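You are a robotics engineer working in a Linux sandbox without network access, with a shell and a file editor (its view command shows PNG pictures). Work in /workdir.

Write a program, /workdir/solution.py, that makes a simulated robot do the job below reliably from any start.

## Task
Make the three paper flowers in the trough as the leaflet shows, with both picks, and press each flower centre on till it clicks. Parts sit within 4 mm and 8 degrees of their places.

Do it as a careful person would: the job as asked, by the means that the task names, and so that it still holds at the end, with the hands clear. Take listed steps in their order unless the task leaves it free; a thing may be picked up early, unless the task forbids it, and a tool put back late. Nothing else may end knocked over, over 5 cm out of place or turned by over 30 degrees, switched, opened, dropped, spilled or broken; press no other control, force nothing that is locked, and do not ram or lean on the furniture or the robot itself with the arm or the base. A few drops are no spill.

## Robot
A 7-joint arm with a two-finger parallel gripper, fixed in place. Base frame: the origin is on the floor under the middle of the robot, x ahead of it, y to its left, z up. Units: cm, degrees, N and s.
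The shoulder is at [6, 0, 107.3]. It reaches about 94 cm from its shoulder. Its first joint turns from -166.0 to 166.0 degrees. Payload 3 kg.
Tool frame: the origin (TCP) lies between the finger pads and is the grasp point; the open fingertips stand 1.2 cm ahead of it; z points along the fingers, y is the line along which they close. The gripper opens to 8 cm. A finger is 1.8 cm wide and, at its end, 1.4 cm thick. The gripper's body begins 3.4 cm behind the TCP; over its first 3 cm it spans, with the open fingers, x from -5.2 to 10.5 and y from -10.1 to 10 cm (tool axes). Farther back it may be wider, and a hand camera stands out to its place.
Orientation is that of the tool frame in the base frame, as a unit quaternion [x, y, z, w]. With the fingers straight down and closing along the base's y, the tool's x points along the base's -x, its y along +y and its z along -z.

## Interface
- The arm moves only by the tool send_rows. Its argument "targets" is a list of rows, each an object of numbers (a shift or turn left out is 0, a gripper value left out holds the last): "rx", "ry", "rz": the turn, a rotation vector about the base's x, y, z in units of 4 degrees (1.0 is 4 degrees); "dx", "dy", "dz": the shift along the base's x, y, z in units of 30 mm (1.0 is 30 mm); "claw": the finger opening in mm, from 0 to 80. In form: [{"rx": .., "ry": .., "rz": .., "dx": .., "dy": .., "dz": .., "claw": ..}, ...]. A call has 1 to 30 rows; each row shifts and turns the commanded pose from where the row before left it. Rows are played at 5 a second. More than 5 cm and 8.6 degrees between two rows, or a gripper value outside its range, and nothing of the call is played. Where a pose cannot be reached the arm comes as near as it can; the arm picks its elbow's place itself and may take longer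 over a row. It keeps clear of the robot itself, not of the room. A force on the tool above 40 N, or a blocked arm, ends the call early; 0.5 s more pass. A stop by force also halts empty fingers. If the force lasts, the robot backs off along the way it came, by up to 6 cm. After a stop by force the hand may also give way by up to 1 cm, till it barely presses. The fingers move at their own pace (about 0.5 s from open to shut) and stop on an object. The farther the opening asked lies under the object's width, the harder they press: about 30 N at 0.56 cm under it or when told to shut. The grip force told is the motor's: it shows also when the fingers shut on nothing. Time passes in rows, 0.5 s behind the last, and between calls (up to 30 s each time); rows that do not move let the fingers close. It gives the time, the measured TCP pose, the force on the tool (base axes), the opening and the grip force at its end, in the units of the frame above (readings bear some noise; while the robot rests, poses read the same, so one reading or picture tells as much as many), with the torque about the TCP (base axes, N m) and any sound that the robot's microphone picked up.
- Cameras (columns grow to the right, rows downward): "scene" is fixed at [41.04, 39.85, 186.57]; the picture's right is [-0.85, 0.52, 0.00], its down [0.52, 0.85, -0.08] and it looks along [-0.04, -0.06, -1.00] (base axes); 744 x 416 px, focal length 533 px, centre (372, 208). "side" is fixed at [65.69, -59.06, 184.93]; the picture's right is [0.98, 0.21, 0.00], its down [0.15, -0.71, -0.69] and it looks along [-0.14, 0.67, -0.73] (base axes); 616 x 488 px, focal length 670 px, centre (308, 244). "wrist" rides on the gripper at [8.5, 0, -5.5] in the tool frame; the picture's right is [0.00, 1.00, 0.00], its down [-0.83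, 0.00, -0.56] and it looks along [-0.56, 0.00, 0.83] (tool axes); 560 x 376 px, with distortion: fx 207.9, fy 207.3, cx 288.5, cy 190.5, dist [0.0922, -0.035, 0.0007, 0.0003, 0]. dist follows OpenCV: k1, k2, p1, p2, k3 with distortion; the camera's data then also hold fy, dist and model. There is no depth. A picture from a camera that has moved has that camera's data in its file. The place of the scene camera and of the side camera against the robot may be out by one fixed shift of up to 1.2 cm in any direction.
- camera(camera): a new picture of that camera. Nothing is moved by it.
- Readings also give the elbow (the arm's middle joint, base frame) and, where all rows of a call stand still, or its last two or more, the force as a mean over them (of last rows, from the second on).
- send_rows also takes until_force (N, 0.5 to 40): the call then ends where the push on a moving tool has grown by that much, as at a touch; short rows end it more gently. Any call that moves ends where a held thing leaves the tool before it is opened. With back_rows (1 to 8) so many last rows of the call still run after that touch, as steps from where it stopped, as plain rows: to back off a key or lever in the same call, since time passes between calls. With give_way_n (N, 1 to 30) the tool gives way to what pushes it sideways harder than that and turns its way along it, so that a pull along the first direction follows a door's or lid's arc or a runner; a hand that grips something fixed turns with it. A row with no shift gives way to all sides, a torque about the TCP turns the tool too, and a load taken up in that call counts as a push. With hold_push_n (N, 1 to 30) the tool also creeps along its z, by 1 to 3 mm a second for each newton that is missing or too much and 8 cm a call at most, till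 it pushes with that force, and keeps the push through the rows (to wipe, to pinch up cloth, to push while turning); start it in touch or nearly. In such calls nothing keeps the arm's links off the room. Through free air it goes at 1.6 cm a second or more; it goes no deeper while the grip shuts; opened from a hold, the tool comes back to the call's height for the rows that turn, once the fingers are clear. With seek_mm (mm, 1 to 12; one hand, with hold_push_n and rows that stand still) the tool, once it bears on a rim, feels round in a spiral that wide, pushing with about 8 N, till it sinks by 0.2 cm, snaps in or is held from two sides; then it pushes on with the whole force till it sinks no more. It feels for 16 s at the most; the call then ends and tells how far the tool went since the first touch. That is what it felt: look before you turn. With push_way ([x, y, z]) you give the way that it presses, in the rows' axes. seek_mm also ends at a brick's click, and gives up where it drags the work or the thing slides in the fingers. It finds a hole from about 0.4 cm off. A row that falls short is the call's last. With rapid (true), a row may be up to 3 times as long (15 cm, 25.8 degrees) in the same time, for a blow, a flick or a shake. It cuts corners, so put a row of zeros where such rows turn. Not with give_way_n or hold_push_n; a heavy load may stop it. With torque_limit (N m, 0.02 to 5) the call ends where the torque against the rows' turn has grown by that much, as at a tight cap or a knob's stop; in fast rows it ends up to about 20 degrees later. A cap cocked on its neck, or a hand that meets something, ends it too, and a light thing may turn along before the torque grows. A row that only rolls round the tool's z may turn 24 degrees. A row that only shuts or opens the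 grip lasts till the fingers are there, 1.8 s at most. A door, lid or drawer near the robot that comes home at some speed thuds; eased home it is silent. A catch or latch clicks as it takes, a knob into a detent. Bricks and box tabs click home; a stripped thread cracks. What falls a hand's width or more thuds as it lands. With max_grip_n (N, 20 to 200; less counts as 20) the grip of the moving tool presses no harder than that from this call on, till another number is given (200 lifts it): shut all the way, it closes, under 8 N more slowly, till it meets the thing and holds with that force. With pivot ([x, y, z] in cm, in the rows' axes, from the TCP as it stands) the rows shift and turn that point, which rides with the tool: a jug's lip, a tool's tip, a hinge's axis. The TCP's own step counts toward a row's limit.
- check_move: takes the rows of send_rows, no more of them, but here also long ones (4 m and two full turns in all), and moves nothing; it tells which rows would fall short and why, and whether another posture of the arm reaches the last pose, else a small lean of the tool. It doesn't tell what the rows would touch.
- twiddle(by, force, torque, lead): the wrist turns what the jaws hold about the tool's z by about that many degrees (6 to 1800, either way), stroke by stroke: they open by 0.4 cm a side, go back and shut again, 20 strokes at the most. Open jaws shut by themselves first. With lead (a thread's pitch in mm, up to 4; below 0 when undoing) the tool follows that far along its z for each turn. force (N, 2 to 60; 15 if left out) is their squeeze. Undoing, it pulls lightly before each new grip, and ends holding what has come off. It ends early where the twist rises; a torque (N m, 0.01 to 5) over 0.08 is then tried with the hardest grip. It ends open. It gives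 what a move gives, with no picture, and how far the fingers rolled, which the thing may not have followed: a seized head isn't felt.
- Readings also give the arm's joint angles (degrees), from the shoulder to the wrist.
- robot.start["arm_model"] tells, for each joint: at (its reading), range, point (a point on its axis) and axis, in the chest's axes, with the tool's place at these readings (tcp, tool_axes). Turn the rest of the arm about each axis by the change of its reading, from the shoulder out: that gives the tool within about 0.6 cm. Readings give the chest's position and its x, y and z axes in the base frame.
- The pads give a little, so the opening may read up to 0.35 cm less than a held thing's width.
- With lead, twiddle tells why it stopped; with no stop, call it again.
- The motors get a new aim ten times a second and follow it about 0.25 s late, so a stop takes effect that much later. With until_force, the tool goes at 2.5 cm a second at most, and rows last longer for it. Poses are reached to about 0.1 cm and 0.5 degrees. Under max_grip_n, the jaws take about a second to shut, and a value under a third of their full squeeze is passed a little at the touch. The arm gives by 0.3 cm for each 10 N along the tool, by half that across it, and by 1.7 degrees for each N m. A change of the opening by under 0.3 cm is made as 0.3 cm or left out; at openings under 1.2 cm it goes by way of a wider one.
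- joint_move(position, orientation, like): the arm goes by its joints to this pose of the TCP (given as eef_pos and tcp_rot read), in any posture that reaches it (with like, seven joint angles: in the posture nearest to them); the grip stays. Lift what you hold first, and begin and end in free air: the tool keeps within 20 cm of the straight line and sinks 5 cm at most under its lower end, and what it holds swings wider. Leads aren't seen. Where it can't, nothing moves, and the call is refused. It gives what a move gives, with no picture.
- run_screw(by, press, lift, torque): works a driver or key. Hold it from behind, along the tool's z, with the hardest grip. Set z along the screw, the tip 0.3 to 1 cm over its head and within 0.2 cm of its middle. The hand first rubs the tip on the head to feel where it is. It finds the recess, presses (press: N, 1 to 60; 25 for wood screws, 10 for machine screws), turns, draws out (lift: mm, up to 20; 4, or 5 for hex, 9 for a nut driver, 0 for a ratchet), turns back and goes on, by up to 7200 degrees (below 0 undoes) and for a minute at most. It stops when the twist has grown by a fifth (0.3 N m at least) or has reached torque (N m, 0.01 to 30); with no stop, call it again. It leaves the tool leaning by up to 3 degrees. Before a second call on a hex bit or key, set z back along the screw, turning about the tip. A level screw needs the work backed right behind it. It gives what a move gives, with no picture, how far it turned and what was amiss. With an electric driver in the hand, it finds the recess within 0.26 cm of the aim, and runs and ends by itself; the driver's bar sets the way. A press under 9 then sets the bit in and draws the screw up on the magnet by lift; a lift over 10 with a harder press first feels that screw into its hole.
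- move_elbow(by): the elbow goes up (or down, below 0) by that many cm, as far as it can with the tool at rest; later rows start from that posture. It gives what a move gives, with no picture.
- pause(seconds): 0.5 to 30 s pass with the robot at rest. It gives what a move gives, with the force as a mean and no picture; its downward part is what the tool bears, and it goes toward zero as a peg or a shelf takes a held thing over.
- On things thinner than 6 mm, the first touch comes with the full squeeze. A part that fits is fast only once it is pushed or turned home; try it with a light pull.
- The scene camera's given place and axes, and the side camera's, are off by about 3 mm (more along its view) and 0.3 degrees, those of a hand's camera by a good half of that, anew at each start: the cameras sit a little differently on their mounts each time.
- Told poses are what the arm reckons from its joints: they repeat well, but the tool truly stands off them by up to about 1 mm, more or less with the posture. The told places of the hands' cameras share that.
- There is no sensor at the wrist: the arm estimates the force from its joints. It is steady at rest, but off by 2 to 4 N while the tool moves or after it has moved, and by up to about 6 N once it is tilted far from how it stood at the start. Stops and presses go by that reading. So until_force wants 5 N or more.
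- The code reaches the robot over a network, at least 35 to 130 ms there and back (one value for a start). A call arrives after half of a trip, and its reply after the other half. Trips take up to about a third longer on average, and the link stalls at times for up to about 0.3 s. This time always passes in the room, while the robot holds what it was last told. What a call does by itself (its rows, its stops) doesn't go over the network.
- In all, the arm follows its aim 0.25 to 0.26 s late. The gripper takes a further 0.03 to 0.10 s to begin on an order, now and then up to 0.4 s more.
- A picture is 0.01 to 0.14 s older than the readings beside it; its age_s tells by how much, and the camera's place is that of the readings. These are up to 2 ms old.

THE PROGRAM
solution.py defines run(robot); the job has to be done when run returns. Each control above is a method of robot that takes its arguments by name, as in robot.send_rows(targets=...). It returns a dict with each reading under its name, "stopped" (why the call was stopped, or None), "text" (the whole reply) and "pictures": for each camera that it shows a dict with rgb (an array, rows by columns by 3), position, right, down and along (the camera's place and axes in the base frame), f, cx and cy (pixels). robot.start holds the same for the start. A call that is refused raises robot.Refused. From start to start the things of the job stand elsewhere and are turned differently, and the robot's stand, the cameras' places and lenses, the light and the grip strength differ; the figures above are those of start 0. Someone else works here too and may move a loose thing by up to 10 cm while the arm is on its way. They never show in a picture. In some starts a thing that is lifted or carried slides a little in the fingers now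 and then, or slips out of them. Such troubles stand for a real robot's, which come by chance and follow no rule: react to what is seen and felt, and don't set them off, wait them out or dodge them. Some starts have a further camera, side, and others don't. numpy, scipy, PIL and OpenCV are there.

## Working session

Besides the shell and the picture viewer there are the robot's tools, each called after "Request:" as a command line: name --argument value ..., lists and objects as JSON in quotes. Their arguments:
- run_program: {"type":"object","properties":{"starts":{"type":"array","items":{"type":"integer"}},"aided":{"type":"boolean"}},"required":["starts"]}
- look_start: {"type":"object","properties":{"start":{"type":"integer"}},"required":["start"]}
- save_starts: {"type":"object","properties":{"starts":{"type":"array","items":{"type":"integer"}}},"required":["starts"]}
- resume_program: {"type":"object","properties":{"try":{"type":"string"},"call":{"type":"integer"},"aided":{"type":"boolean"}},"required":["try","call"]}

Start 0 reads:
clock: 0.0
eef_pos: [1.97, 46.33, 104.21]
tcp_rot: [-0.001, 1.0, 0.0, -0.001]
contact_force: [0.0, 0.0, 0.0]
torque: [0.0, 0.0, 0.0]
finger_gap: 8.0
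gripper_force: 0.0
joint angles: [49.6, -16.9, 43.6, 136.4, 14.0, 56.7, 84.1]
elbow: [-0.61, 1.1, 139.3]
chest position: [0.02, 0.0, 107.28]
chest axes: [[1.0, 0.0, 0.0], [0.0, 1.0, 0.0], [0.0, 0.0, 1.0]]
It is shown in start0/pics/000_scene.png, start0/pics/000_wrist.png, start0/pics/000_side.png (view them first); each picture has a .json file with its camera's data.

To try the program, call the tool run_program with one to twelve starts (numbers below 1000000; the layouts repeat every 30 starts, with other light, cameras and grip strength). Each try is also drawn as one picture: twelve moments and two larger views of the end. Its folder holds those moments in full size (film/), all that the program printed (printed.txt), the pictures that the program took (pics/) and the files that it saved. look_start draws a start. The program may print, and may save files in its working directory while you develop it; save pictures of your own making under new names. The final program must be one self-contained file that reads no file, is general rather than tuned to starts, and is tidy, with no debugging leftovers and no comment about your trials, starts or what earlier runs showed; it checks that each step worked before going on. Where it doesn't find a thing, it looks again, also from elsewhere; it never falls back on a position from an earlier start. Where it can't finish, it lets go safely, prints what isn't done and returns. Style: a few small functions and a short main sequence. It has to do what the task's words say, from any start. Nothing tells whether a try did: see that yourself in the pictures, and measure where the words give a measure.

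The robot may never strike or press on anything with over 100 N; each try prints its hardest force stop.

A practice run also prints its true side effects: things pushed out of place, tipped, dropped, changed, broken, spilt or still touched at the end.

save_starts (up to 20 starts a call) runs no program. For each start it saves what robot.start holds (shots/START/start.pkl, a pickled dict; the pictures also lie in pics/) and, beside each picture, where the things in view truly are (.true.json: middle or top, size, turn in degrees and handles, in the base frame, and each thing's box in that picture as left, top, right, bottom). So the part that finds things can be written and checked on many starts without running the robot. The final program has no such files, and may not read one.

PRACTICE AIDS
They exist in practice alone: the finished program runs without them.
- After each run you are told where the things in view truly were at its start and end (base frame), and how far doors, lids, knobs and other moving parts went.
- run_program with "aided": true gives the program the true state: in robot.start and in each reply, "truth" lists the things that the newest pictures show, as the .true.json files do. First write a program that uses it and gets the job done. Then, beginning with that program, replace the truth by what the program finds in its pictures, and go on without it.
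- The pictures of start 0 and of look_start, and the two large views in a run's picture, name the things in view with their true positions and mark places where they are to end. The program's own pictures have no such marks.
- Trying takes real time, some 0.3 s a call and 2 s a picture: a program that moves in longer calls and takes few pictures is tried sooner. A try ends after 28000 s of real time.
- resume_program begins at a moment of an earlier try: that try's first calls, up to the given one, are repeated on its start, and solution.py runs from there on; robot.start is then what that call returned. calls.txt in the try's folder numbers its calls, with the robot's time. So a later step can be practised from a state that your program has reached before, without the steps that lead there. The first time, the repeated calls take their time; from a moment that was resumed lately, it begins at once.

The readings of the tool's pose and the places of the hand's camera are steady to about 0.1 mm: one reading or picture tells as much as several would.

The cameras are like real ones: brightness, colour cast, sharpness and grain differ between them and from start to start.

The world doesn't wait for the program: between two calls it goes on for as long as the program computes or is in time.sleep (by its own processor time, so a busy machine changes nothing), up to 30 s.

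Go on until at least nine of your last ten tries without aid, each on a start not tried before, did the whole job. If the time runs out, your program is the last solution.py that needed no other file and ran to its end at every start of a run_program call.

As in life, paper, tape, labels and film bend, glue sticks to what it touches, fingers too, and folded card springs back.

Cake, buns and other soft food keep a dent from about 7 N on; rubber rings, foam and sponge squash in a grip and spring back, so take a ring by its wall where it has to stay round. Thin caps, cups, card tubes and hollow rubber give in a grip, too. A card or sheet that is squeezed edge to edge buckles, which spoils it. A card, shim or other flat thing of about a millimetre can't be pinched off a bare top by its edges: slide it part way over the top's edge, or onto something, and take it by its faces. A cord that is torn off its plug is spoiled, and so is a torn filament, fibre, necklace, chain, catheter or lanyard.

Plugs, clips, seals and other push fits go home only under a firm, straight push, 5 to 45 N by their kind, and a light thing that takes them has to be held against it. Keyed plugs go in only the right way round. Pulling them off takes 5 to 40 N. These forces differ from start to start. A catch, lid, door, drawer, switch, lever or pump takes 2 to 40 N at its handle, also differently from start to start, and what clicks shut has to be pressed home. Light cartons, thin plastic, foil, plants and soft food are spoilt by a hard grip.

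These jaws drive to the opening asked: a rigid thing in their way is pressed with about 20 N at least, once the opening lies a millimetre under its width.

```bash
cd /workdir; ls -laR . | head -50; cat start0/pics/*.json; nproc; free -g
```

```text
.:
total 16
drwxr-xr-x  4 agent agent 4096 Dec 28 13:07 .
drwxr-xr-x 22 root  root  4096 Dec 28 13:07 ..
drwxr-xr-x  2 agent agent 4096 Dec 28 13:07 pics
drwxr-xr-x  3 agent agent 4096 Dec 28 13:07 start0

./pics:
total 8
drwxr-xr-x 2 agent agent 4096 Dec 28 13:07 .
drwxr-xr-x 4 agent agent 4096 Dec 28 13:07 ..

./start0:
total 12
drwxr-xr-x 3 agent agent 4096 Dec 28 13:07 .
drwxr-xr-x 4 agent agent 4096 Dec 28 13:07 ..
drwxr-xr-x 2 agent agent 4096 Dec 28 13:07 pics

./start0/pics:
total 1376
drwxr-xr-x 2 agent agent   4096 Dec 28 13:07 .
drwxr-xr-x 3 agent agent   4096 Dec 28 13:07 ..
-rw-r--r-- 1 agent agent    196 Jan  1  1970 000_scene.json
-rw-r--r-- 1 agent agent 568555 Jan  1  1970 000_scene.png
-rw-r--r-- 1 agent agent    192 Jan  1  1970 000_side.json
-rw-r--r-- 1 agent agent 494952 Jan  1  1970 000_side.png
-rw-r--r-- 1 agent agent    269 Jan  1  1970 000_wrist.json
-rw-r--r-- 1 agent agent 321778 Jan  1  1970 000_wrist.png
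{"position": [41.04, 39.85, 186.57], "right": [-0.8513, 0.5247, 0.0], "down": [0.5232, 0.8488, -0.0761], "along": [-0.0399, -0.0648, -0.9971], "f": 533.0, "cx": 372.0, "cy": 208.0, "age_s": 0.093}{"position": [65.69, -59.06, 184.93], "right": [0.9776, 0.2106, 0.0], "down": [0.153, -0.71, -0.6874], "along": [-0.1448, 0.672, -0.7263], "f": 670.4, "cx": 308.0, "cy": 244.0, "age_s": 0.116}{"position": [-6.48, 46.31, 109.71], "right": [-0.0007, 1.0, -0.0006], "down": [0.8278, 0.0009, 0.5609], "along": [0.5609, -0.0, -0.8278], "f": 207.9, "cx": 288.5, "cy": 190.5, "fy": 207.3, "dist": [0.0922, -0.035, 0.0007, 0.0003, 0], "model": "radial", "age_s": 0.116}2
               total        used        free      shared  buff/cache   available
Mem:               3           0           3           0           0           3
Swap:              0           0           0
```

View /workdir/start0/pics/000_scene.png

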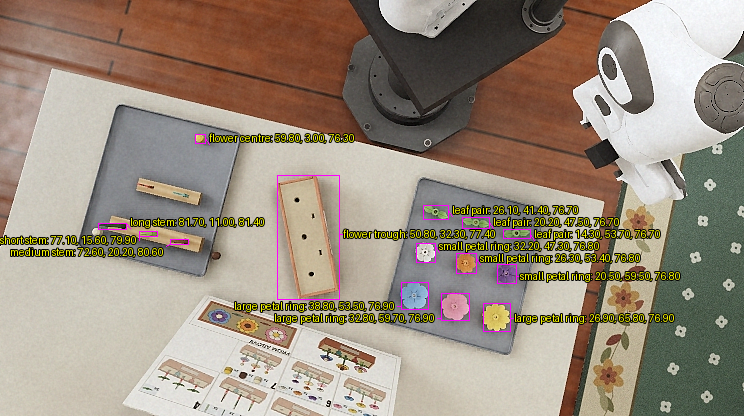

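View /workdir/start0/pics/000_wrist.png

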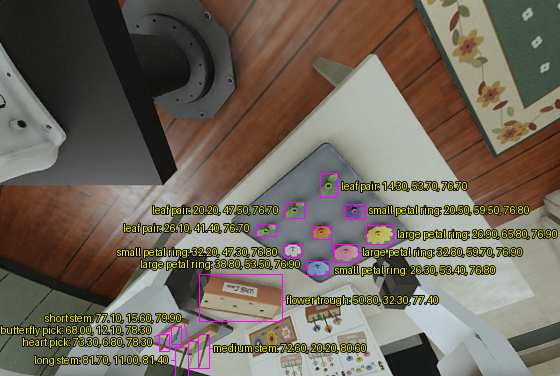

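View /workdir/start0/pics/000_side.png

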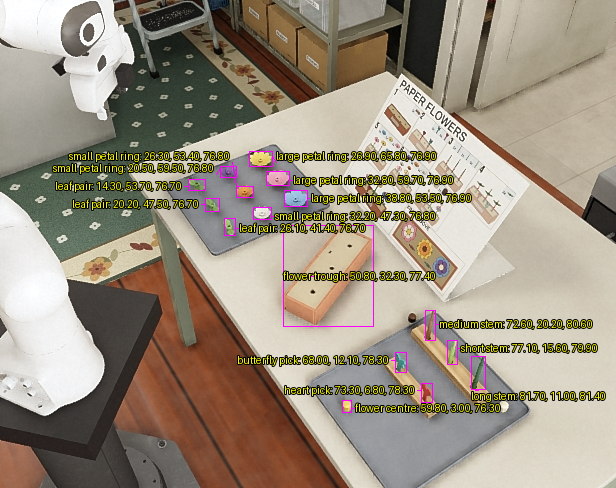

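Request:
save_starts --starts '[0,1,2,3,4,5,6,7,8,9,10,11,12,13,14,15,16,17,18,19]'

```text
shots/0: start.pkl, pics/000_scene.true.json, pics/000_wrist.true.json, pics/000_side.true.json
shots/1: start.pkl, pics/000_scene.true.json, pics/000_wrist.true.json, pics/000_side.true.json
shots/2: start.pkl, pics/000_scene.true.json, pics/000_wrist.true.json, pics/000_side.true.json
shots/3: start.pkl, pics/000_scene.true.json, pics/000_wrist.true.json, pics/000_side.true.json
shots/4: start.pkl, pics/000_scene.true.json, pics/000_wrist.true.json, pics/000_side.true.json
shots/5: start.pkl, pics/000_scene.true.json, pics/000_wrist.true.json, pics/000_side.true.json
shots/6: start.pkl, pics/000_scene.true.json, pics/000_wrist.true.json, pics/000_side.true.json
shots/7: start.pkl, pics/000_scene.true.json, pics/000_wrist.true.json, pics/000_side.true.json
shots/8: start.pkl, pics/000_scene.true.json, pics/000_wrist.true.json, pics/000_side.true.json
shots/9: start.pkl, pics/000_scene.true.json, pics/000_wrist.true.json, pics/000_side.true.json
shots/10: start.pkl, pics/000_scene.true.json, pics/000_wrist.true.json, pics/000_side.true.json
shots/11: start.pkl, pics/000_scene.true.json, pics/000_wrist.true.json, pics/000_side.true.json
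shots/12: start.pkl, pics/000_scene.true.json, pics/000_wrist.true.json, pics/000_side.true.json
shots/13: start.pkl, pics/000_scene.true.json, pics/000_wrist.true.json, pics/000_side.true.json
shots/14: start.pkl, pics/000_scene.true.json, pics/000_wrist.true.json, pics/000_side.true.json
shots/15: start.pkl, pics/000_scene.true.json, pics/000_wrist.true.json, pics/000_side.true.json
shots/16: start.pkl, pics/000_scene.true.json, pics/000_wrist.true.json, pics/000_side.true.json
shots/17: start.pkl, pics/000_scene.true.json, pics/000_wrist.true.json, pics/000_side.true.json
shots/18: start.pkl, pics/000_scene.true.json, pics/000_wrist.true.json, pics/000_side.true.json
shots/19: start.pkl, pics/000_scene.true.json, pics/000_wrist.true.json, pics/000_side.true.json
```

```bash
cd /workdir; ls -R shots | head -40; cat shots/0/pics/*.true.json
```

```text
shots:
0
1
10
11
12
13
14
15
16
17
18
19
2
3
4
5
6
7
8
9

shots/0:
pics
start.pkl

shots/0/pics:
000_scene.json
000_scene.png
000_scene.true.json
000_side.json
000_side.png
000_side.true.json
000_wrist.json
000_wrist.png
000_wrist.true.json

shots/1:
pics
start.pkl
{"time_s": 0.0, "things": [{"name": "flower trough", "centre": [50.8, 32.3, 77.4], "size": [23.4, 8.0, 4.9], "yaw": -110.0, "tilt": 0, "foot_top_z": [75.0, 79.9], "box": [277, 175, 339, 299]}, {"name": "short stem", "centre": [77.1, 15.6, 79.9], "size": [0.9, 0.9, 8.8], "yaw": -45.0, "tilt": 0, "foot_top_z": [75.5, 84.3], "box": [139, 231, 157, 236]}, {"name": "leaf pair", "centre": [26.1, 41.4, 76.7], "size": [5.7, 1.5, 0.9], "yaw": -56.0, "tilt": 0, "foot_top_z": [76.3, 77.2], "box": [423, 205, 448, 219]}, {"name": "large petal ring", "centre": [32.8, 59.7, 76.9], "size": [5.6, 5.2, 1.1], "yaw": -46.0, "tilt": 0, "foot_top_z": [76.3, 77.4], "box": [441, 293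, 469, 320]}, {"name": "small petal ring", "centre": [32.2, 47.3, 76.8], "size": [4.0, 3.7, 1.0], "yaw": -46.0, "tilt": 0, "foot_top_z": [76.3, 77.3], "box": [416, 243, 435, 262]}, {"name": "long stem", "centre": [81.7, 11.0, 81.4], "size": [0.9, 0.9, 11.8], "yaw": -45.0, "tilt": 0, "foot_top_z": [75.5, 87.3], "box": [98, 223, 126, 229]}, {"name": "leaf pair", "centre": [20.2, 47.5, 76.7], "size": [5.7, 1.5, 0.9], "yaw": -41.0, "tilt": 0, "foot_top_z": [76.3, 77.2], "box": [462, 217, 489, 228]}, {"name": "large petal ring", "centre": [26.9, 65.8, 76.9], "size": [5.6, 5.4, 1.1], "yaw": -46.0, "tilt": 0, "foot_top_z": [76.3, 77.4], "box": [483, 303, 510, 331]}, {"name": "small petal ring", "centre": [26.3, 53.4, 76.8], "size": [4.0, 4.0, 1.0], "yaw": -46.0, "tilt": 0, "foot_top_z": [76.3, 77.3], "box": [456, 253, 476, 273]}, {"name": "medium stem", "centre": [72.6, 20.2, 80.6], "size": [0.9, 0.9, 10.3], "yaw": -45.0, "tilt": 0, "foot_top_z": [75.5, 85.8], "box": [170, 239, 188, 244]}, {"name": "leaf pair", "centre": [14.3, 53.7, 76.7], "size": [5.7, 1.5, 0.9], "yaw": -26.0, "tilt": 0, "foot_top_z": [76.3, 77.2], "box": [503, 229, 530, 238]}, {"name": "large petal ring", "centre": [38.8, 53.5, 76.9], "size": [5.4, 5.5, 1.1], "yaw": -46.0, "tilt": 0, "foot_top_z": [76.3, 77.4], "box": [401, 282, 428, 309]}, {"name": "small petal ring", "centre": [20.5, 59.5, 76.8], "size": [3.9, 3.9, 1.0], "yaw": -46.0, "tilt": 0, "foot_top_z": [76.3, 77.3], "box": [497, 264, 516, 283]}, {"name": "heart pick", "centre": [73.3, 6.8, 78.3], "size": [2.6, 0.3, 5.7], "yaw": -45.0, "tilt": 0, "foot_top_z": [75.5, 81.2]}, {"name": "butterfly pick", "centre": [68.0, 12.1, 78.3], "size": [2.8, 0.3, 5.7], "yaw": -45.0, "tilt": 0, "foot_top_z": [75.5, 81.2]}, {"name": "flower centre", "centre": [59.8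, 3.0, 76.3], "size": [1.6, 1.6, 1.6], "yaw": 115.0, "tilt": 0, "foot_top_z": [75.5, 77.1], "box": [195, 134, 205, 143]}]}{"time_s": 0.0, "things": [{"name": "flower trough", "centre": [50.8, 32.3, 77.4], "size": [23.4, 8.0, 4.9], "yaw": -110.0, "tilt": 0, "foot_top_z": [75.0, 79.9], "box": [283, 225, 373, 326]}, {"name": "short stem", "centre": [77.1, 15.6, 79.9], "size": [0.9, 0.9, 8.8], "yaw": -45.0, "tilt": 0, "foot_top_z": [75.5, 84.3], "box": [447, 340, 457, 364]}, {"name": "leaf pair", "centre": [26.1, 41.4, 76.7], "size": [5.7, 1.5, 0.9], "yaw": -56.0, "tilt": 0, "foot_top_z": [76.3, 77.2], "box": [224, 218, 235, 235]}, {"name": "large petal ring", "centre": [32.8, 59.7, 76.9], "size": [5.6, 5.2, 1.1], "yaw": -46.0, "tilt": 0, "foot_top_z": [76.3, 77.4], "box": [266, 171, 289, 185]}, {"name": "small petal ring", "centre": [32.2, 47.3, 76.8], "size": [4.0, 3.7, 1.0], "yaw": -46.0, "tilt": 0, "foot_top_z": [76.3, 77.3], "box": [253, 207, 271, 219]}, {"name": "long stem", "centre": [81.7, 11.0, 81.4], "size": [0.9, 0.9, 11.8], "yaw": -45.0, "tilt": 0, "foot_top_z": [75.5, 87.3], "box": [471, 356, 485, 389]}, {"name": "leaf pair", "centre": [20.2, 47.5, 76.7], "size": [5.7, 1.5, 0.9], "yaw": -41.0, "tilt": 0, "foot_top_z": [76.3, 77.2], "box": [205, 198, 219, 211]}, {"name": "large petal ring", "centre": [26.9, 65.8, 76.9], "size": [5.6, 5.4, 1.1], "yaw": -46.0, "tilt": 0, "foot_top_z": [76.3, 77.4], "box": [249, 151, 272, 166]}, {"name": "small petal ring", "centre": [26.3, 53.4, 76.8], "size": [4.0, 4.0, 1.0], "yaw": -46.0, "tilt": 0, "foot_top_z": [76.3, 77.3], "box": [236, 186, 253, 197]}, {"name": "medium stem", "centre": [72.6, 20.2, 80.6], "size": [0.9, 0.9, 10.3], "yaw": -45.0, "tilt": 0, "foot_top_z": [75.5, 85.8], "box": [425, 310, 435, 340]}, {"name": "leaf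 pair", "centre": [14.3, 53.7, 76.7], "size": [5.7, 1.5, 0.9], "yaw": -26.0, "tilt": 0, "foot_top_z": [76.3, 77.2], "box": [188, 179, 205, 190]}, {"name": "large petal ring", "centre": [38.8, 53.5, 76.9], "size": [5.4, 5.5, 1.1], "yaw": -46.0, "tilt": 0, "foot_top_z": [76.3, 77.4], "box": [284, 190, 307, 206]}, {"name": "small petal ring", "centre": [20.5, 59.5, 76.8], "size": [3.9, 3.9, 1.0], "yaw": -46.0, "tilt": 0, "foot_top_z": [76.3, 77.3], "box": [220, 166, 236, 177]}, {"name": "heart pick", "centre": [73.3, 6.8, 78.3], "size": [2.6, 0.3, 5.7], "yaw": -45.0, "tilt": 0, "foot_top_z": [75.5, 81.2], "box": [421, 383, 432, 402]}, {"name": "butterfly pick", "centre": [68.0, 12.1, 78.3], "size": [2.8, 0.3, 5.7], "yaw": -45.0, "tilt": 0, "foot_top_z": [75.5, 81.2], "box": [395, 352, 406, 372]}, {"name": "flower centre", "centre": [59.8, 3.0, 76.3], "size": [1.6, 1.6, 1.6], "yaw": 115.0, "tilt": 0, "foot_top_z": [75.5, 77.1], "box": [342, 400, 351, 412]}]}{"time_s": 0.0, "things": [{"name": "flower trough", "centre": [50.8, 32.3, 77.4], "size": [23.4, 8.0, 4.9], "yaw": -110.0, "tilt": 0, "foot_top_z": [75.0, 79.9], "box": [199, 274, 282, 321]}, {"name": "short stem", "centre": [77.1, 15.6, 79.9], "size": [0.9, 0.9, 8.8], "yaw": -45.0, "tilt": 0, "foot_top_z": [75.5, 84.3], "box": [188, 341, 198, 368]}, {"name": "leaf pair", "centre": [26.1, 41.4, 76.7], "size": [5.7, 1.5, 0.9], "yaw": -56.0, "tilt": 0, "foot_top_z": [76.3, 77.2], "box": [256, 224, 276, 236]}, {"name": "large petal ring", "centre": [32.8, 59.7, 76.9], "size": [5.6, 5.2, 1.1], "yaw": -46.0, "tilt": 0, "foot_top_z": [76.3, 77.4], "box": [334, 244, 358, 262]}, {"name": "small petal ring", "centre": [32.2, 47.3, 76.8], "size": [4.0, 3.7, 1.0], "yaw": -46.0, "tilt": 0, "foot_top_z": [76.3, 77.3], "box": [284, 244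, 301, 257]}, {"name": "long stem", "centre": [81.7, 11.0, 81.4], "size": [0.9, 0.9, 11.8], "yaw": -45.0, "tilt": 0, "foot_top_z": [75.5, 87.3], "box": [175, 347, 188, 379]}, {"name": "leaf pair", "centre": [20.2, 47.5, 76.7], "size": [5.7, 1.5, 0.9], "yaw": -41.0, "tilt": 0, "foot_top_z": [76.3, 77.2], "box": [285, 202, 304, 218]}, {"name": "large petal ring", "centre": [26.9, 65.8, 76.9], "size": [5.6, 5.4, 1.1], "yaw": -46.0, "tilt": 0, "foot_top_z": [76.3, 77.4], "box": [366, 225, 393, 244]}, {"name": "small petal ring", "centre": [26.3, 53.4, 76.8], "size": [4.0, 4.0, 1.0], "yaw": -46.0, "tilt": 0, "foot_top_z": [76.3, 77.3], "box": [312, 226, 331, 239]}, {"name": "medium stem", "centre": [72.6, 20.2, 80.6], "size": [0.9, 0.9, 10.3], "yaw": -45.0, "tilt": 0, "foot_top_z": [75.5, 85.8], "box": [198, 334, 209, 368]}, {"name": "leaf pair", "centre": [14.3, 53.7, 76.7], "size": [5.7, 1.5, 0.9], "yaw": -26.0, "tilt": 0, "foot_top_z": [76.3, 77.2], "box": [320, 173, 337, 197]}, {"name": "large petal ring", "centre": [38.8, 53.5, 76.9], "size": [5.4, 5.5, 1.1], "yaw": -46.0, "tilt": 0, "foot_top_z": [76.3, 77.4], "box": [307, 261, 329, 275]}, {"name": "small petal ring", "centre": [20.5, 59.5, 76.8], "size": [3.9, 3.9, 1.0], "yaw": -46.0, "tilt": 0, "foot_top_z": [76.3, 77.3], "box": [345, 204, 365, 219]}, {"name": "heart pick", "centre": [73.3, 6.8, 78.3], "size": [2.6, 0.3, 5.7], "yaw": -45.0, "tilt": 0, "foot_top_z": [75.5, 81.2], "box": [159, 334, 169, 351]}, {"name": "butterfly pick", "centre": [68.0, 12.1, 78.3], "size": [2.8, 0.3, 5.7], "yaw": -45.0, "tilt": 0, "foot_top_z": [75.5, 81.2], "box": [171, 326, 181, 344]}, {"name": "flower centre", "centre": [59.8, 3.0, 76.3], "size": [1.6, 1.6, 1.6], "yaw": 115.0, "tilt": 0, "foot_top_z": [75.5, 77.1]}]}
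```

Request:
save_starts --starts '[20,21,22,23,24,25,26,27,28,29]'

```text
shots/20: start.pkl, pics/000_scene.true.json, pics/000_wrist.true.json, pics/000_side.true.json
shots/21: start.pkl, pics/000_scene.true.json, pics/000_wrist.true.json, pics/000_side.true.json
shots/22: start.pkl, pics/000_scene.true.json, pics/000_wrist.true.json, pics/000_side.true.json
shots/23: start.pkl, pics/000_scene.true.json, pics/000_wrist.true.json, pics/000_side.true.json
shots/24: start.pkl, pics/000_scene.true.json, pics/000_wrist.true.json, pics/000_side.true.json
shots/25: start.pkl, pics/000_scene.true.json, pics/000_wrist.true.json, pics/000_side.true.json
shots/26: start.pkl, pics/000_scene.true.json, pics/000_wrist.true.json, pics/000_side.true.json
shots/27: start.pkl, pics/000_scene.true.json, pics/000_wrist.true.json, pics/000_side.true.json
shots/28: start.pkl, pics/000_scene.true.json, pics/000_wrist.true.json, pics/000_side.true.json
shots/29: start.pkl, pics/000_scene.true.json, pics/000_wrist.true.json, pics/000_side.true.json
```

```bash
cd /workdir; python3 -c "
import pickle,numpy as np
s=pickle.load(open('shots/0/start.pkl','rb'))
for k,v in s.items():
    if k=='pictures':
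        for c,p in v.items(): print(c,{a:(b if a!='rgb' else b.shape) for a,b in p.items()})
    else: print(k,v)
"; python3 -c "import cv2,scipy,numpy,sys;print(cv2.__version__,scipy.__version__,numpy.__version__,sys.version)"; pip list 2>/dev/null
```

```text
stopped None
text clock: 0.0
eef_pos: [1.97, 46.33, 104.21]
tcp_rot: [-0.001, 1.0, 0.0, -0.001]
contact_force: [0.0, 0.0, 0.0]
torque: [0.0, 0.0, 0.0]
finger_gap: 8.0
gripper_force: 0.0
joint angles: [49.6, -16.9, 43.6, 136.4, 14.0, 56.7, 84.1]
elbow: [-0.61, 1.1, 139.3]
chest position: [0.02, 0.0, 107.28]
chest axes: [[1.0, 0.0, 0.0], [0.0, 1.0, 0.0], [0.0, 0.0, 1.0]]
clock 0.0
eef_pos [1.97, 46.33, 104.21]
tcp_rot [-0.001, 1.0, 0.0, -0.001]
contact_force [0.0, 0.0, 0.0]
torque [0.0, 0.0, 0.0]
finger_gap 8.0
gripper_force 0.0
joint angles [49.6, -16.9, 43.6, 136.4, 14.0, 56.7, 84.1]
elbow [-0.61, 1.1, 139.3]
chest position [0.02, 0.0, 107.28]
chest axes [[1.0, 0.0, 0.0], [0.0, 1.0, 0.0], [0.0, 0.0, 1.0]]
scene {'position': array([ 41.04,  39.85, 186.57]), 'right': array([-0.8513,  0.5247,  0.    ]), 'down': array([ 0.5232,  0.8488, -0.0761]), 'along': array([-0.0399, -0.0648, -0.9971]), 'f': 533.0, 'cx': 372.0, 'cy': 208.0, 'age_s': 0.093, 'rgb': (416, 744, 3)}
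wrist {'position': array([ -6.48,  46.31, 109.71]), 'right': array([-7.e-04,  1.e+00, -6.e-04]), 'down': array([0.8278, 0.0009, 0.5609]), 'along': array([ 0.5609, -0.    , -0.8278]), 'f': 207.9, 'cx': 288.5, 'cy': 190.5, 'fy': 207.3, 'dist': array([ 0.0922, -0.035 ,  0.0007,  0.0003,  0.    ]), 'model': 'radial', 'age_s': 0.116, 'rgb': (376, 560, 3)}
side {'position': array([ 65.69, -59.06, 184.93]), 'right': array([0.9776, 0.2106, 0.    ]), 'down': array([ 0.153 , -0.71  , -0.6874]), 'along': array([-0.1448,  0.672 , -0.7263]), 'f': 670.4, 'cx': 308.0, 'cy': 244.0, 'age_s': 0.116, 'rgb': (488, 616, 3)}
arm_model {'at': [49.58, -16.88, 43.64, 136.44, 13.97, 56.7, 84.14], 'range': [[-164.0, 164.0], [-99.0, 99.0], [-164.0, 164.0], [6.0, 174.0], [-164.0, 164.0], [-33.0, 179.0], [-209.0, 119.0]], 'point': [[6.0, 0.0, 0.0], [6.0, 0.0, 0.0], [0.05, -6.98, 30.24], [-0.58, 1.06, 31.97], [1.11, 37.57, 17.6], [1.11, 37.57, 17.6], [1.98, 46.33, 6.9]], 'axis': [[0.0, 0.0, 1.0], [-0.7613, 0.6484, 0.0], [-0.1882, -0.221, 0.9569], [-0.9791, -0.0336, -0.2003], [0.0837, 0.8318, -0.5487], [-0.9949, 0.1011, 0.0015], [-0.0015, 0.0006, -1.0]], 'slides': [False, False, False, False, False, False, False], 'tcp': [1.97, 46.34, -3.1], 'tool_axes': [[-1.0, -0.001, 0.0015], [-0.001, 1.0, 0.0006], [-0.0015, 0.0006, -1.0]]}
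4.12.0 1.16.1 2.3.5 3.13.15 (main, Aug  5 2026, 12:25:43) [GCC 15.3.0]
```

Request:
look_start --start 1

```text
clock: 0.0
eef_pos: [19.42, 39.19, 109.62]
tcp_rot: [0.001, 1.0, 0.0, 0.0]
contact_force: [0.0, 0.0, 0.0]
torque: [0.0, 0.0, 0.0]
finger_gap: 8.01
gripper_force: 0.0
joint angles: [70.6, -24.5, 0.5, 140.1, 0.2, 64.4, 71.0]
elbow: [4.11, -5.21, 139.49]
chest position: [0.01, -0.0, 107.3]
chest axes: [[1.0, -0.0002, 0.0], [0.0002, 1.0, 0.0], [0.0, 0.0, 1.0]]
pictures: runs/003_start1/pics/000_scene.png, runs/003_start1/pics/000_wrist.png, runs/003_start1/pics/000_side.png
```

```bash
cd /workdir; mkdir -p tmp; cat > sheet.py <<'E'
import sys,cv2,numpy as np
def sheet(files,out,cols=3,scale=1.0,labels=True):
    ims=[cv2.imread(f) if isinstance(f,str) else f for f in files]
    ims=[cv2.resize(i,None,fx=scale,fy=scale,interpolation=cv2.INTER_CUBIC if scale>1 else cv2.INTER_AREA) for i in ims]
    h=max(i.shape[0] for i in ims);w=max(i.shape[1] for i in ims)
    rows=(len(ims)+cols-1)//cols
    S=np.zeros((rows*h,cols*w,3),np.uint8)
    for k,i in enumerate(ims):
        r,c=divmod(k,cols);S[r*h:r*h+i.shape[0],c*w:c*w+i.shape[1]]=i
        if labels: cv2.putText(S,str(k) if labels is True else str(labels[k]),(c*w+4,r*h+16),0,0.55,(0,0,255),2)
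    cv2.imwrite(out,S)
if __name__=='__main__':
    sheet(sys.argv[4:],sys.argv[1],int(sys.argv[2]),float(sys.argv[3]))
E
python3 sheet.py tmp/a.png 3 0.85 shots/{0..11}/pics/000_scene.png;python3 sheet.py tmp/b.png 4 0.8 shots/{0..11}/pics/000_side.png
```

```text
(no output)
```

View /workdir/tmp/a.png

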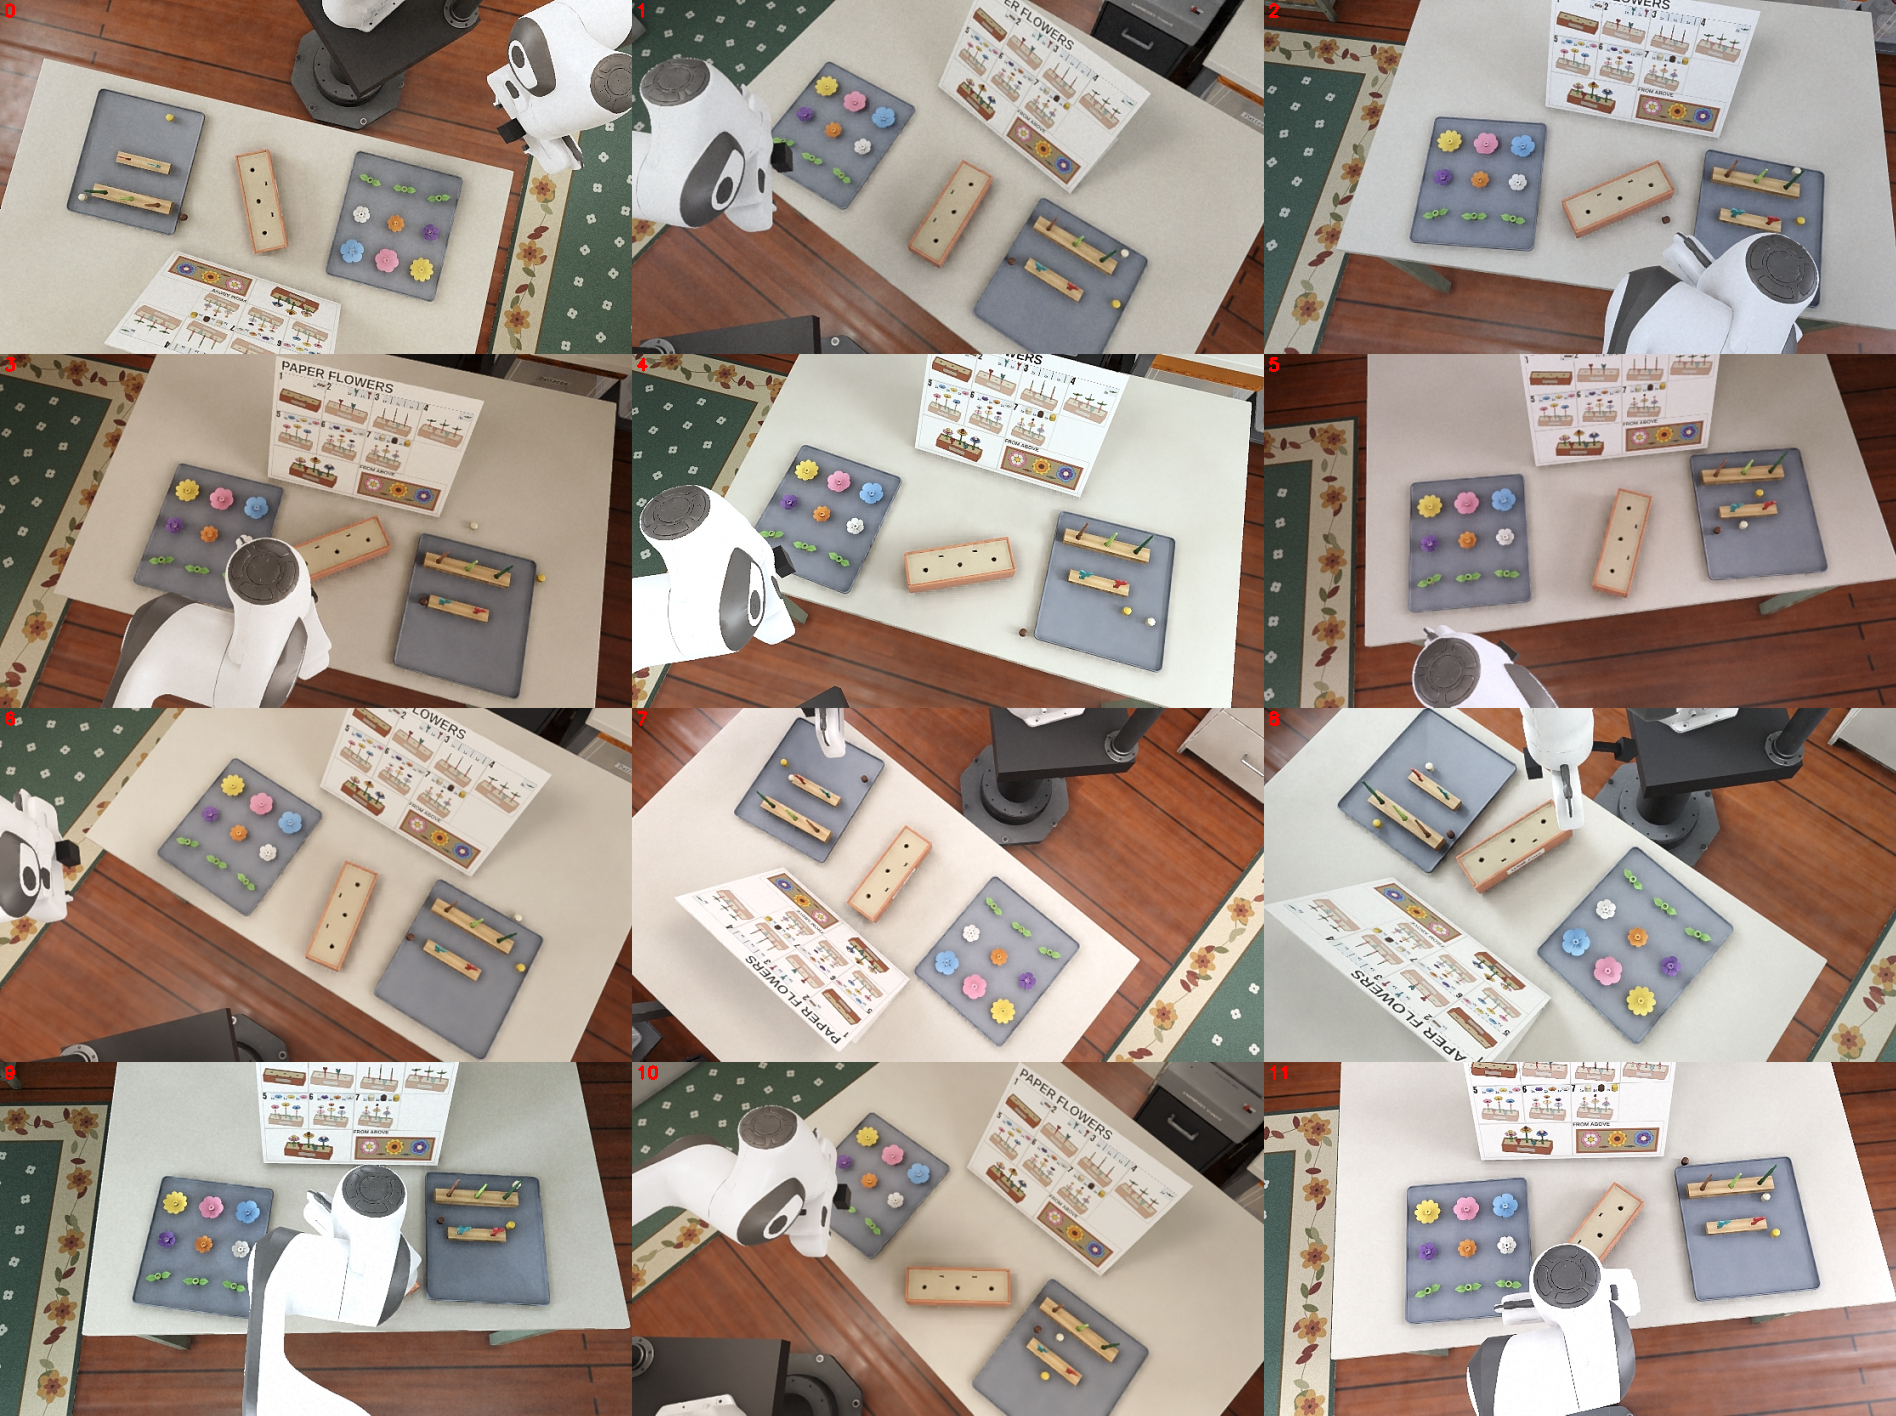

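View /workdir/tmp/b.png

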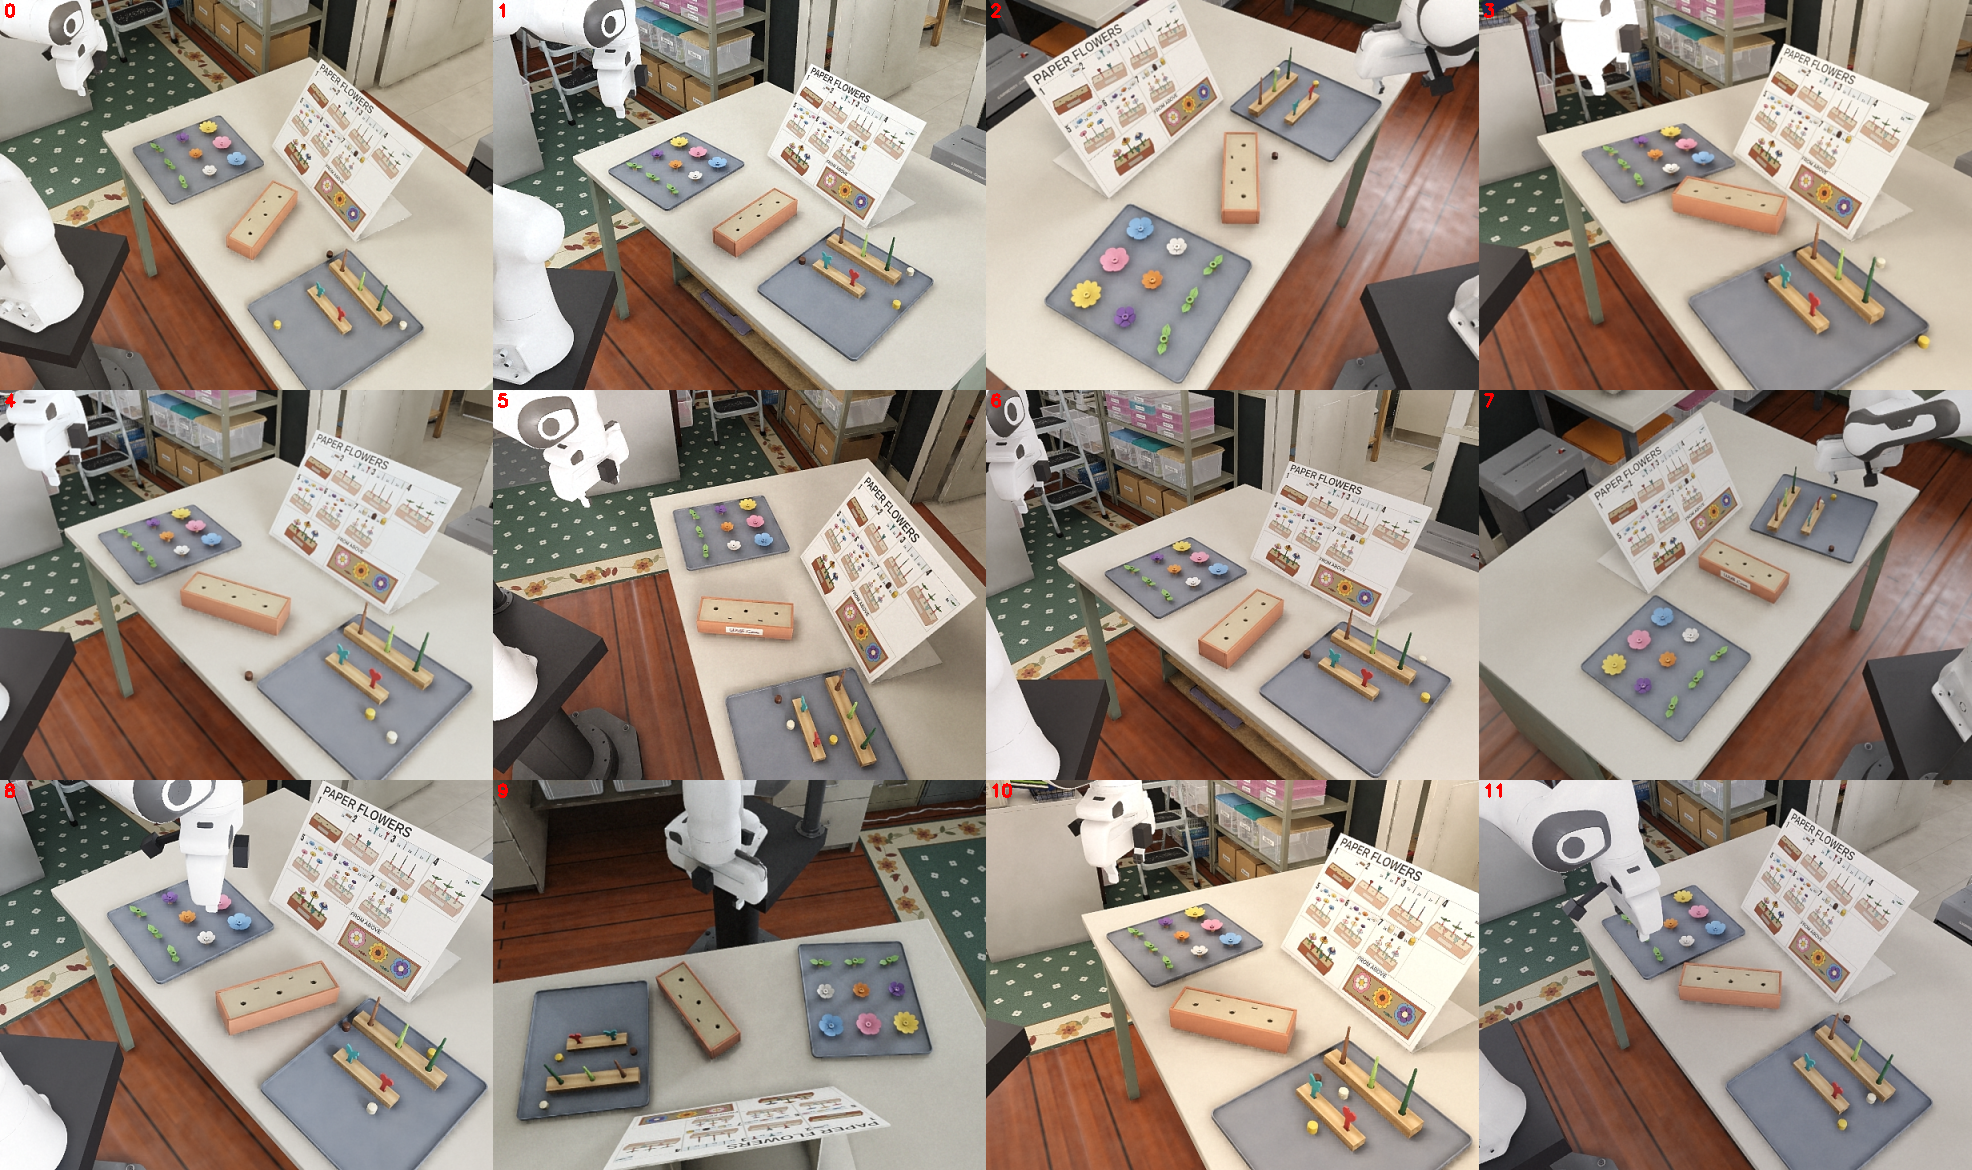

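```bash
cd /workdir; python3 sheet.py tmp/a.png 3 0.85 shots/{12..29}/pics/000_scene.png; cat > truth.py <<'E'
import json,glob,pickle,numpy as np
def truth(s):
    out={}
    L=[]
    for f in glob.glob(f'shots/{s}/pics/*.true.json'):
        for t in json.load(open(f))['things']:
            if not any(t['name']==u['name'] and t['centre']==u['centre'] for u in L): L.append(t)
    return L
def start(s): return pickle.load(open(f'shots/{s}/start.pkl','rb'))
if __name__=='__main__':
  for s in range(30):
    L=truth(s); st=start(s)
    tr=[t for t in L if t['name']=='flower trough'][0]
    ls=[t for t in L if t['name']=='long stem']
    print(s,'eef',st['eef_pos'],st['chest position'],'trough',tr['centre'],tr['yaw'],tr['size'],'long',[(t['centre'],t['yaw']) for t in ls],'centres',[(t['centre'],t['tilt']) for t in L if t['name']=='flower centre'], len(L), set(t['name'] for t in L)-{'flower trough','short stem','long stem','medium stem','leaf pair','large petal ring','small petal ring','heart pick','butterfly pick','flower centre'})
E
python3 truth.py
```

```text
0 eef [1.97, 46.33, 104.21] [0.02, 0.0, 107.28] trough [50.8, 32.3, 77.4] -110.0 [23.4, 8.0, 4.9] long [([81.7, 11.0, 81.4], -45.0)] centres [([59.8, 3.0, 76.3], 0)] 16 set()
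1 eef [19.42, 39.19, 109.62] [0.01, -0.0, 107.3] trough [48.9, 38.6, 77.4] -129.0 [23.4, 8.0, 4.9] long [([79.3, 23.4, 81.4], -41.0)] centres [([80.3, 14.2, 76.3], 0)] 16 set()
2 eef [39.19, 12.3, 103.99] [-0.0, -0.01, 107.3] trough [46.2, 40.2, 77.4] 167.0 [23.4, 8.0, 4.9] long [([77.5, 20.0, 81.4], -50.0)] centres [([75.1, 12.7, 76.3], 0)] 16 set()
3 eef [35.99, 28.6, 109.28] [-0.0, 0.02, 107.3] trough [53.8, 40.3, 77.4] 171.0 [23.4, 8.0, 4.9] long [([81.5, 17.3, 81.4], -46.0)] centres [([90.7, 11.9, 75.8], 0)] 16 set()
4 eef [18.26, 34.14, 106.49] [0.01, -0.01, 107.3] trough [51.1, 31.4, 77.4] 161.0 [23.4, 8.0, 4.9] long [([87.2, 15.2, 81.4], -44.0)] centres [([77.9, 5.3, 76.3], 0)] 16 set()
5 eef [8.93, 41.27, 103.71] [-0.0, -0.0, 107.32] trough [46.4, 41.6, 77.4] 22.0 [23.4, 8.0, 4.9] long [([81.8, 24.3, 81.4], -48.0)] centres [([76.1, 23.4, 76.3], 0)] 16 set()
6 eef [-2.07, 49.33, 103.17] [-0.0, 0.01, 107.31] trough [45.9, 35.0, 77.4] -126.0 [23.4, 8.0, 4.9] long [([78.2, 21.6, 81.4], -45.0)] centres [([81.4, 14.9, 76.3], 0)] 16 set()
7 eef [51.17, 19.92, 101.31] [0.01, -0.01, 107.29] trough [45.6, 47.0, 77.4] -130.0 [23.4, 8.0, 4.9] long [([73.9, 27.3, 81.4], -34.0)] centres [([71.4, 15.2, 76.3], 0)] 16 set()
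8 eef [35.44, 33.24, 104.63] [0.0, 0.01, 107.29] trough [46.5, 32.7, 77.4] -154.0 [23.4, 8.0, 4.9] long [([73.9, 18.5, 81.4], -44.0)] centres [([75.6, 22.7, 76.3], 0)] 16 set()
9 eef [44.36, 26.84, 105.21] [0.01, 0.0, 107.31] trough [56.1, 28.0, 77.4] 70.0 [23.4, 8.0, 4.9] long [([86.3, 15.3, 81.4], -49.0)] centres [([82.6, 10.1, 76.3], 0)] 16 set()
10 eef [32.04, 42.4, 102.24] [-0.0, -0.0, 107.31] trough [56.4, 33.7, 77.4] 180.0 [23.4, 8.0, 4.9] long [([88.5, 20.7, 81.4], -38.0)] centres [([75.6, 14.6, 76.3], 0)] 16 set()
11 eef [43.67, 4.19, 101.57] [-0.01, -0.02, 107.28] trough [62.1, -2.7, 77.4] 137.0 [23.4, 8.0, 4.9] long [([70.6, -40.0, 81.4], -90.0)] centres [([59.2, -41.6, 76.3], 0)] 16 set()
12 eef [21.91, 39.44, 109.14] [0.0, 0.03, 107.31] trough [43.8, 37.0, 77.4] 129.0 [23.4, 8.0, 4.9] long [([77.4, 20.5, 81.4], -46.0)] centres [([72.4, 11.7, 76.3], 0)] 16 set()
13 eef [21.12, 46.54, 110.19] [-0.02, 0.0, 107.31] trough [48.9, 39.6, 77.4] 8.0 [23.4, 8.0, 4.9] long [([82.1, 19.0, 81.4], -50.0)] centres [([72.0, 0.8, 76.3], 0)] 16 set()
14 eef [41.25, 13.87, 101.43] [-0.02, 0.0, 107.29] trough [51.9, 45.1, 77.4] 144.0 [23.4, 8.0, 4.9] long [([82.7, 26.5, 81.4], -39.0)] centres [([79.3, 14.8, 76.3], 0)] 16 set()
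15 eef [9.33, 50.86, 108.62] [0.0, 0.0, 107.29] trough [53.4, 32.9, 77.4] 163.0 [23.4, 8.0, 4.9] long [([85.3, 14.5, 81.4], -45.0)] centres [([67.5, 0.1, 76.3], 0)] 16 set()
16 eef [44.02, 25.55, 102.37] [0.02, -0.01, 107.29] trough [38.4, 32.1, 77.4] -50.0 [23.4, 8.0, 4.9] long [([74.6, 17.2, 81.4], -42.0)] centres [([75.3, 20.2, 76.3], 0)] 16 set()
17 eef [17.68, 43.02, 109.53] [-0.0, 0.01, 107.31] trough [49.1, 50.6, 77.4] -126.0 [23.4, 8.0, 4.9] long [([81.9, 27.9, 81.4], -42.0)] centres [([61.1, 20.5, 76.3], 0)] 16 set()
18 eef [50.3, 20.27, 108.49] [-0.01, -0.0, 107.3] trough [46.7, 42.1, 77.4] -124.0 [23.4, 8.0, 4.9] long [([82.7, 25.9, 81.4], -43.0)] centres [([63.9, 11.9, 76.3], 0)] 16 set()
19 eef [8.72, 42.71, 101.65] [0.01, -0.0, 107.3] trough [58.3, 39.9, 77.4] -81.0 [23.4, 8.0, 4.9] long [([87.8, 17.4, 81.4], -53.0)] centres [([90.3, 9.4, 76.3], 0)] 16 set()
20 eef [36.22, 32.31, 107.82] [-0.0, 0.01, 107.31] trough [50.7, 39.9, 77.4] 55.0 [23.4, 8.0, 4.9] long [([85.3, 14.6, 81.4], -45.0)] centres [([85.3, 4.9, 76.3], 0)] 16 set()
21 eef [40.2, 8.35, 106.94] [-0.0, 0.02, 107.29] trough [49.0, 37.5, 77.4] -126.0 [23.4, 8.0, 4.9] long [([80.8, 12.0, 81.4], -44.0)] centres [([81.9, 27.8, 75.8], 87)] 16 set()
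22 eef [36.6, 34.74, 107.96] [0.02, 0.02, 107.3] trough [47.6, 36.0, 77.4] 57.0 [23.4, 8.0, 4.9] long [([71.8, 22.2, 81.4], -42.0)] centres [([67.2, 12.2, 76.3], 0)] 16 set()
23 eef [19.28, 50.88, 111.44] [0.0, 0.01, 107.32] trough [55.7, 35.9, 77.4] 149.0 [23.4, 8.0, 4.9] long [([87.2, 15.6, 81.4], -43.0)] centres [([74.1, 9.0, 76.3], 0)] 16 set()
24 eef [35.76, 32.39, 109.61] [0.01, -0.01, 107.28] trough [60.8, 48.8, 77.4] -74.0 [23.4, 8.0, 4.9] long [([88.3, 27.0, 81.4], -42.0)] centres [([65.7, 17.2, 76.3], 0)] 16 set()
25 eef [35.9, 32.18, 105.5] [0.01, -0.01, 107.3] trough [60.6, 45.5, 77.4] 63.0 [23.4, 8.0, 4.9] long [([88.0, 23.9, 81.4], -46.0)] centres [([82.4, 15.2, 76.3], 0)] 16 set()
26 eef [41.55, 30.81, 109.1] [-0.01, 0.0, 107.3] trough [59.1, 41.0, 77.4] -151.0 [23.4, 8.0, 4.9] long [([85.7, 22.9, 81.4], -47.0)] centres [([76.6, 10.6, 76.3], 0)] 16 set()
27 eef [2.28, 45.64, 102.38] [0.0, -0.01, 107.31] trough [52.9, 36.3, 77.4] 6.0 [23.4, 8.0, 4.9] long [([85.7, 17.3, 81.4], -43.0)] centres [([65.9, 6.4, 76.3], 0)] 16 set()
28 eef [40.13, 17.58, 100.8] [-0.0, -0.0, 107.3] trough [56.7, 24.8, 77.4] 52.0 [23.4, 8.0, 4.9] long [([85.9, 8.1, 81.4], -49.0)] centres [([86.6, 2.5, 76.3], 0)] 16 set()
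29 eef [55.49, -4.87, 103.83] [-0.01, -0.02, 107.3] trough [64.3, 34.3, 77.4] -177.0 [23.4, 8.0, 4.9] long [([94.2, 15.5, 81.4], -46.0)] centres [([77.9, 11.2, 76.3], 0)] 16 set()
```

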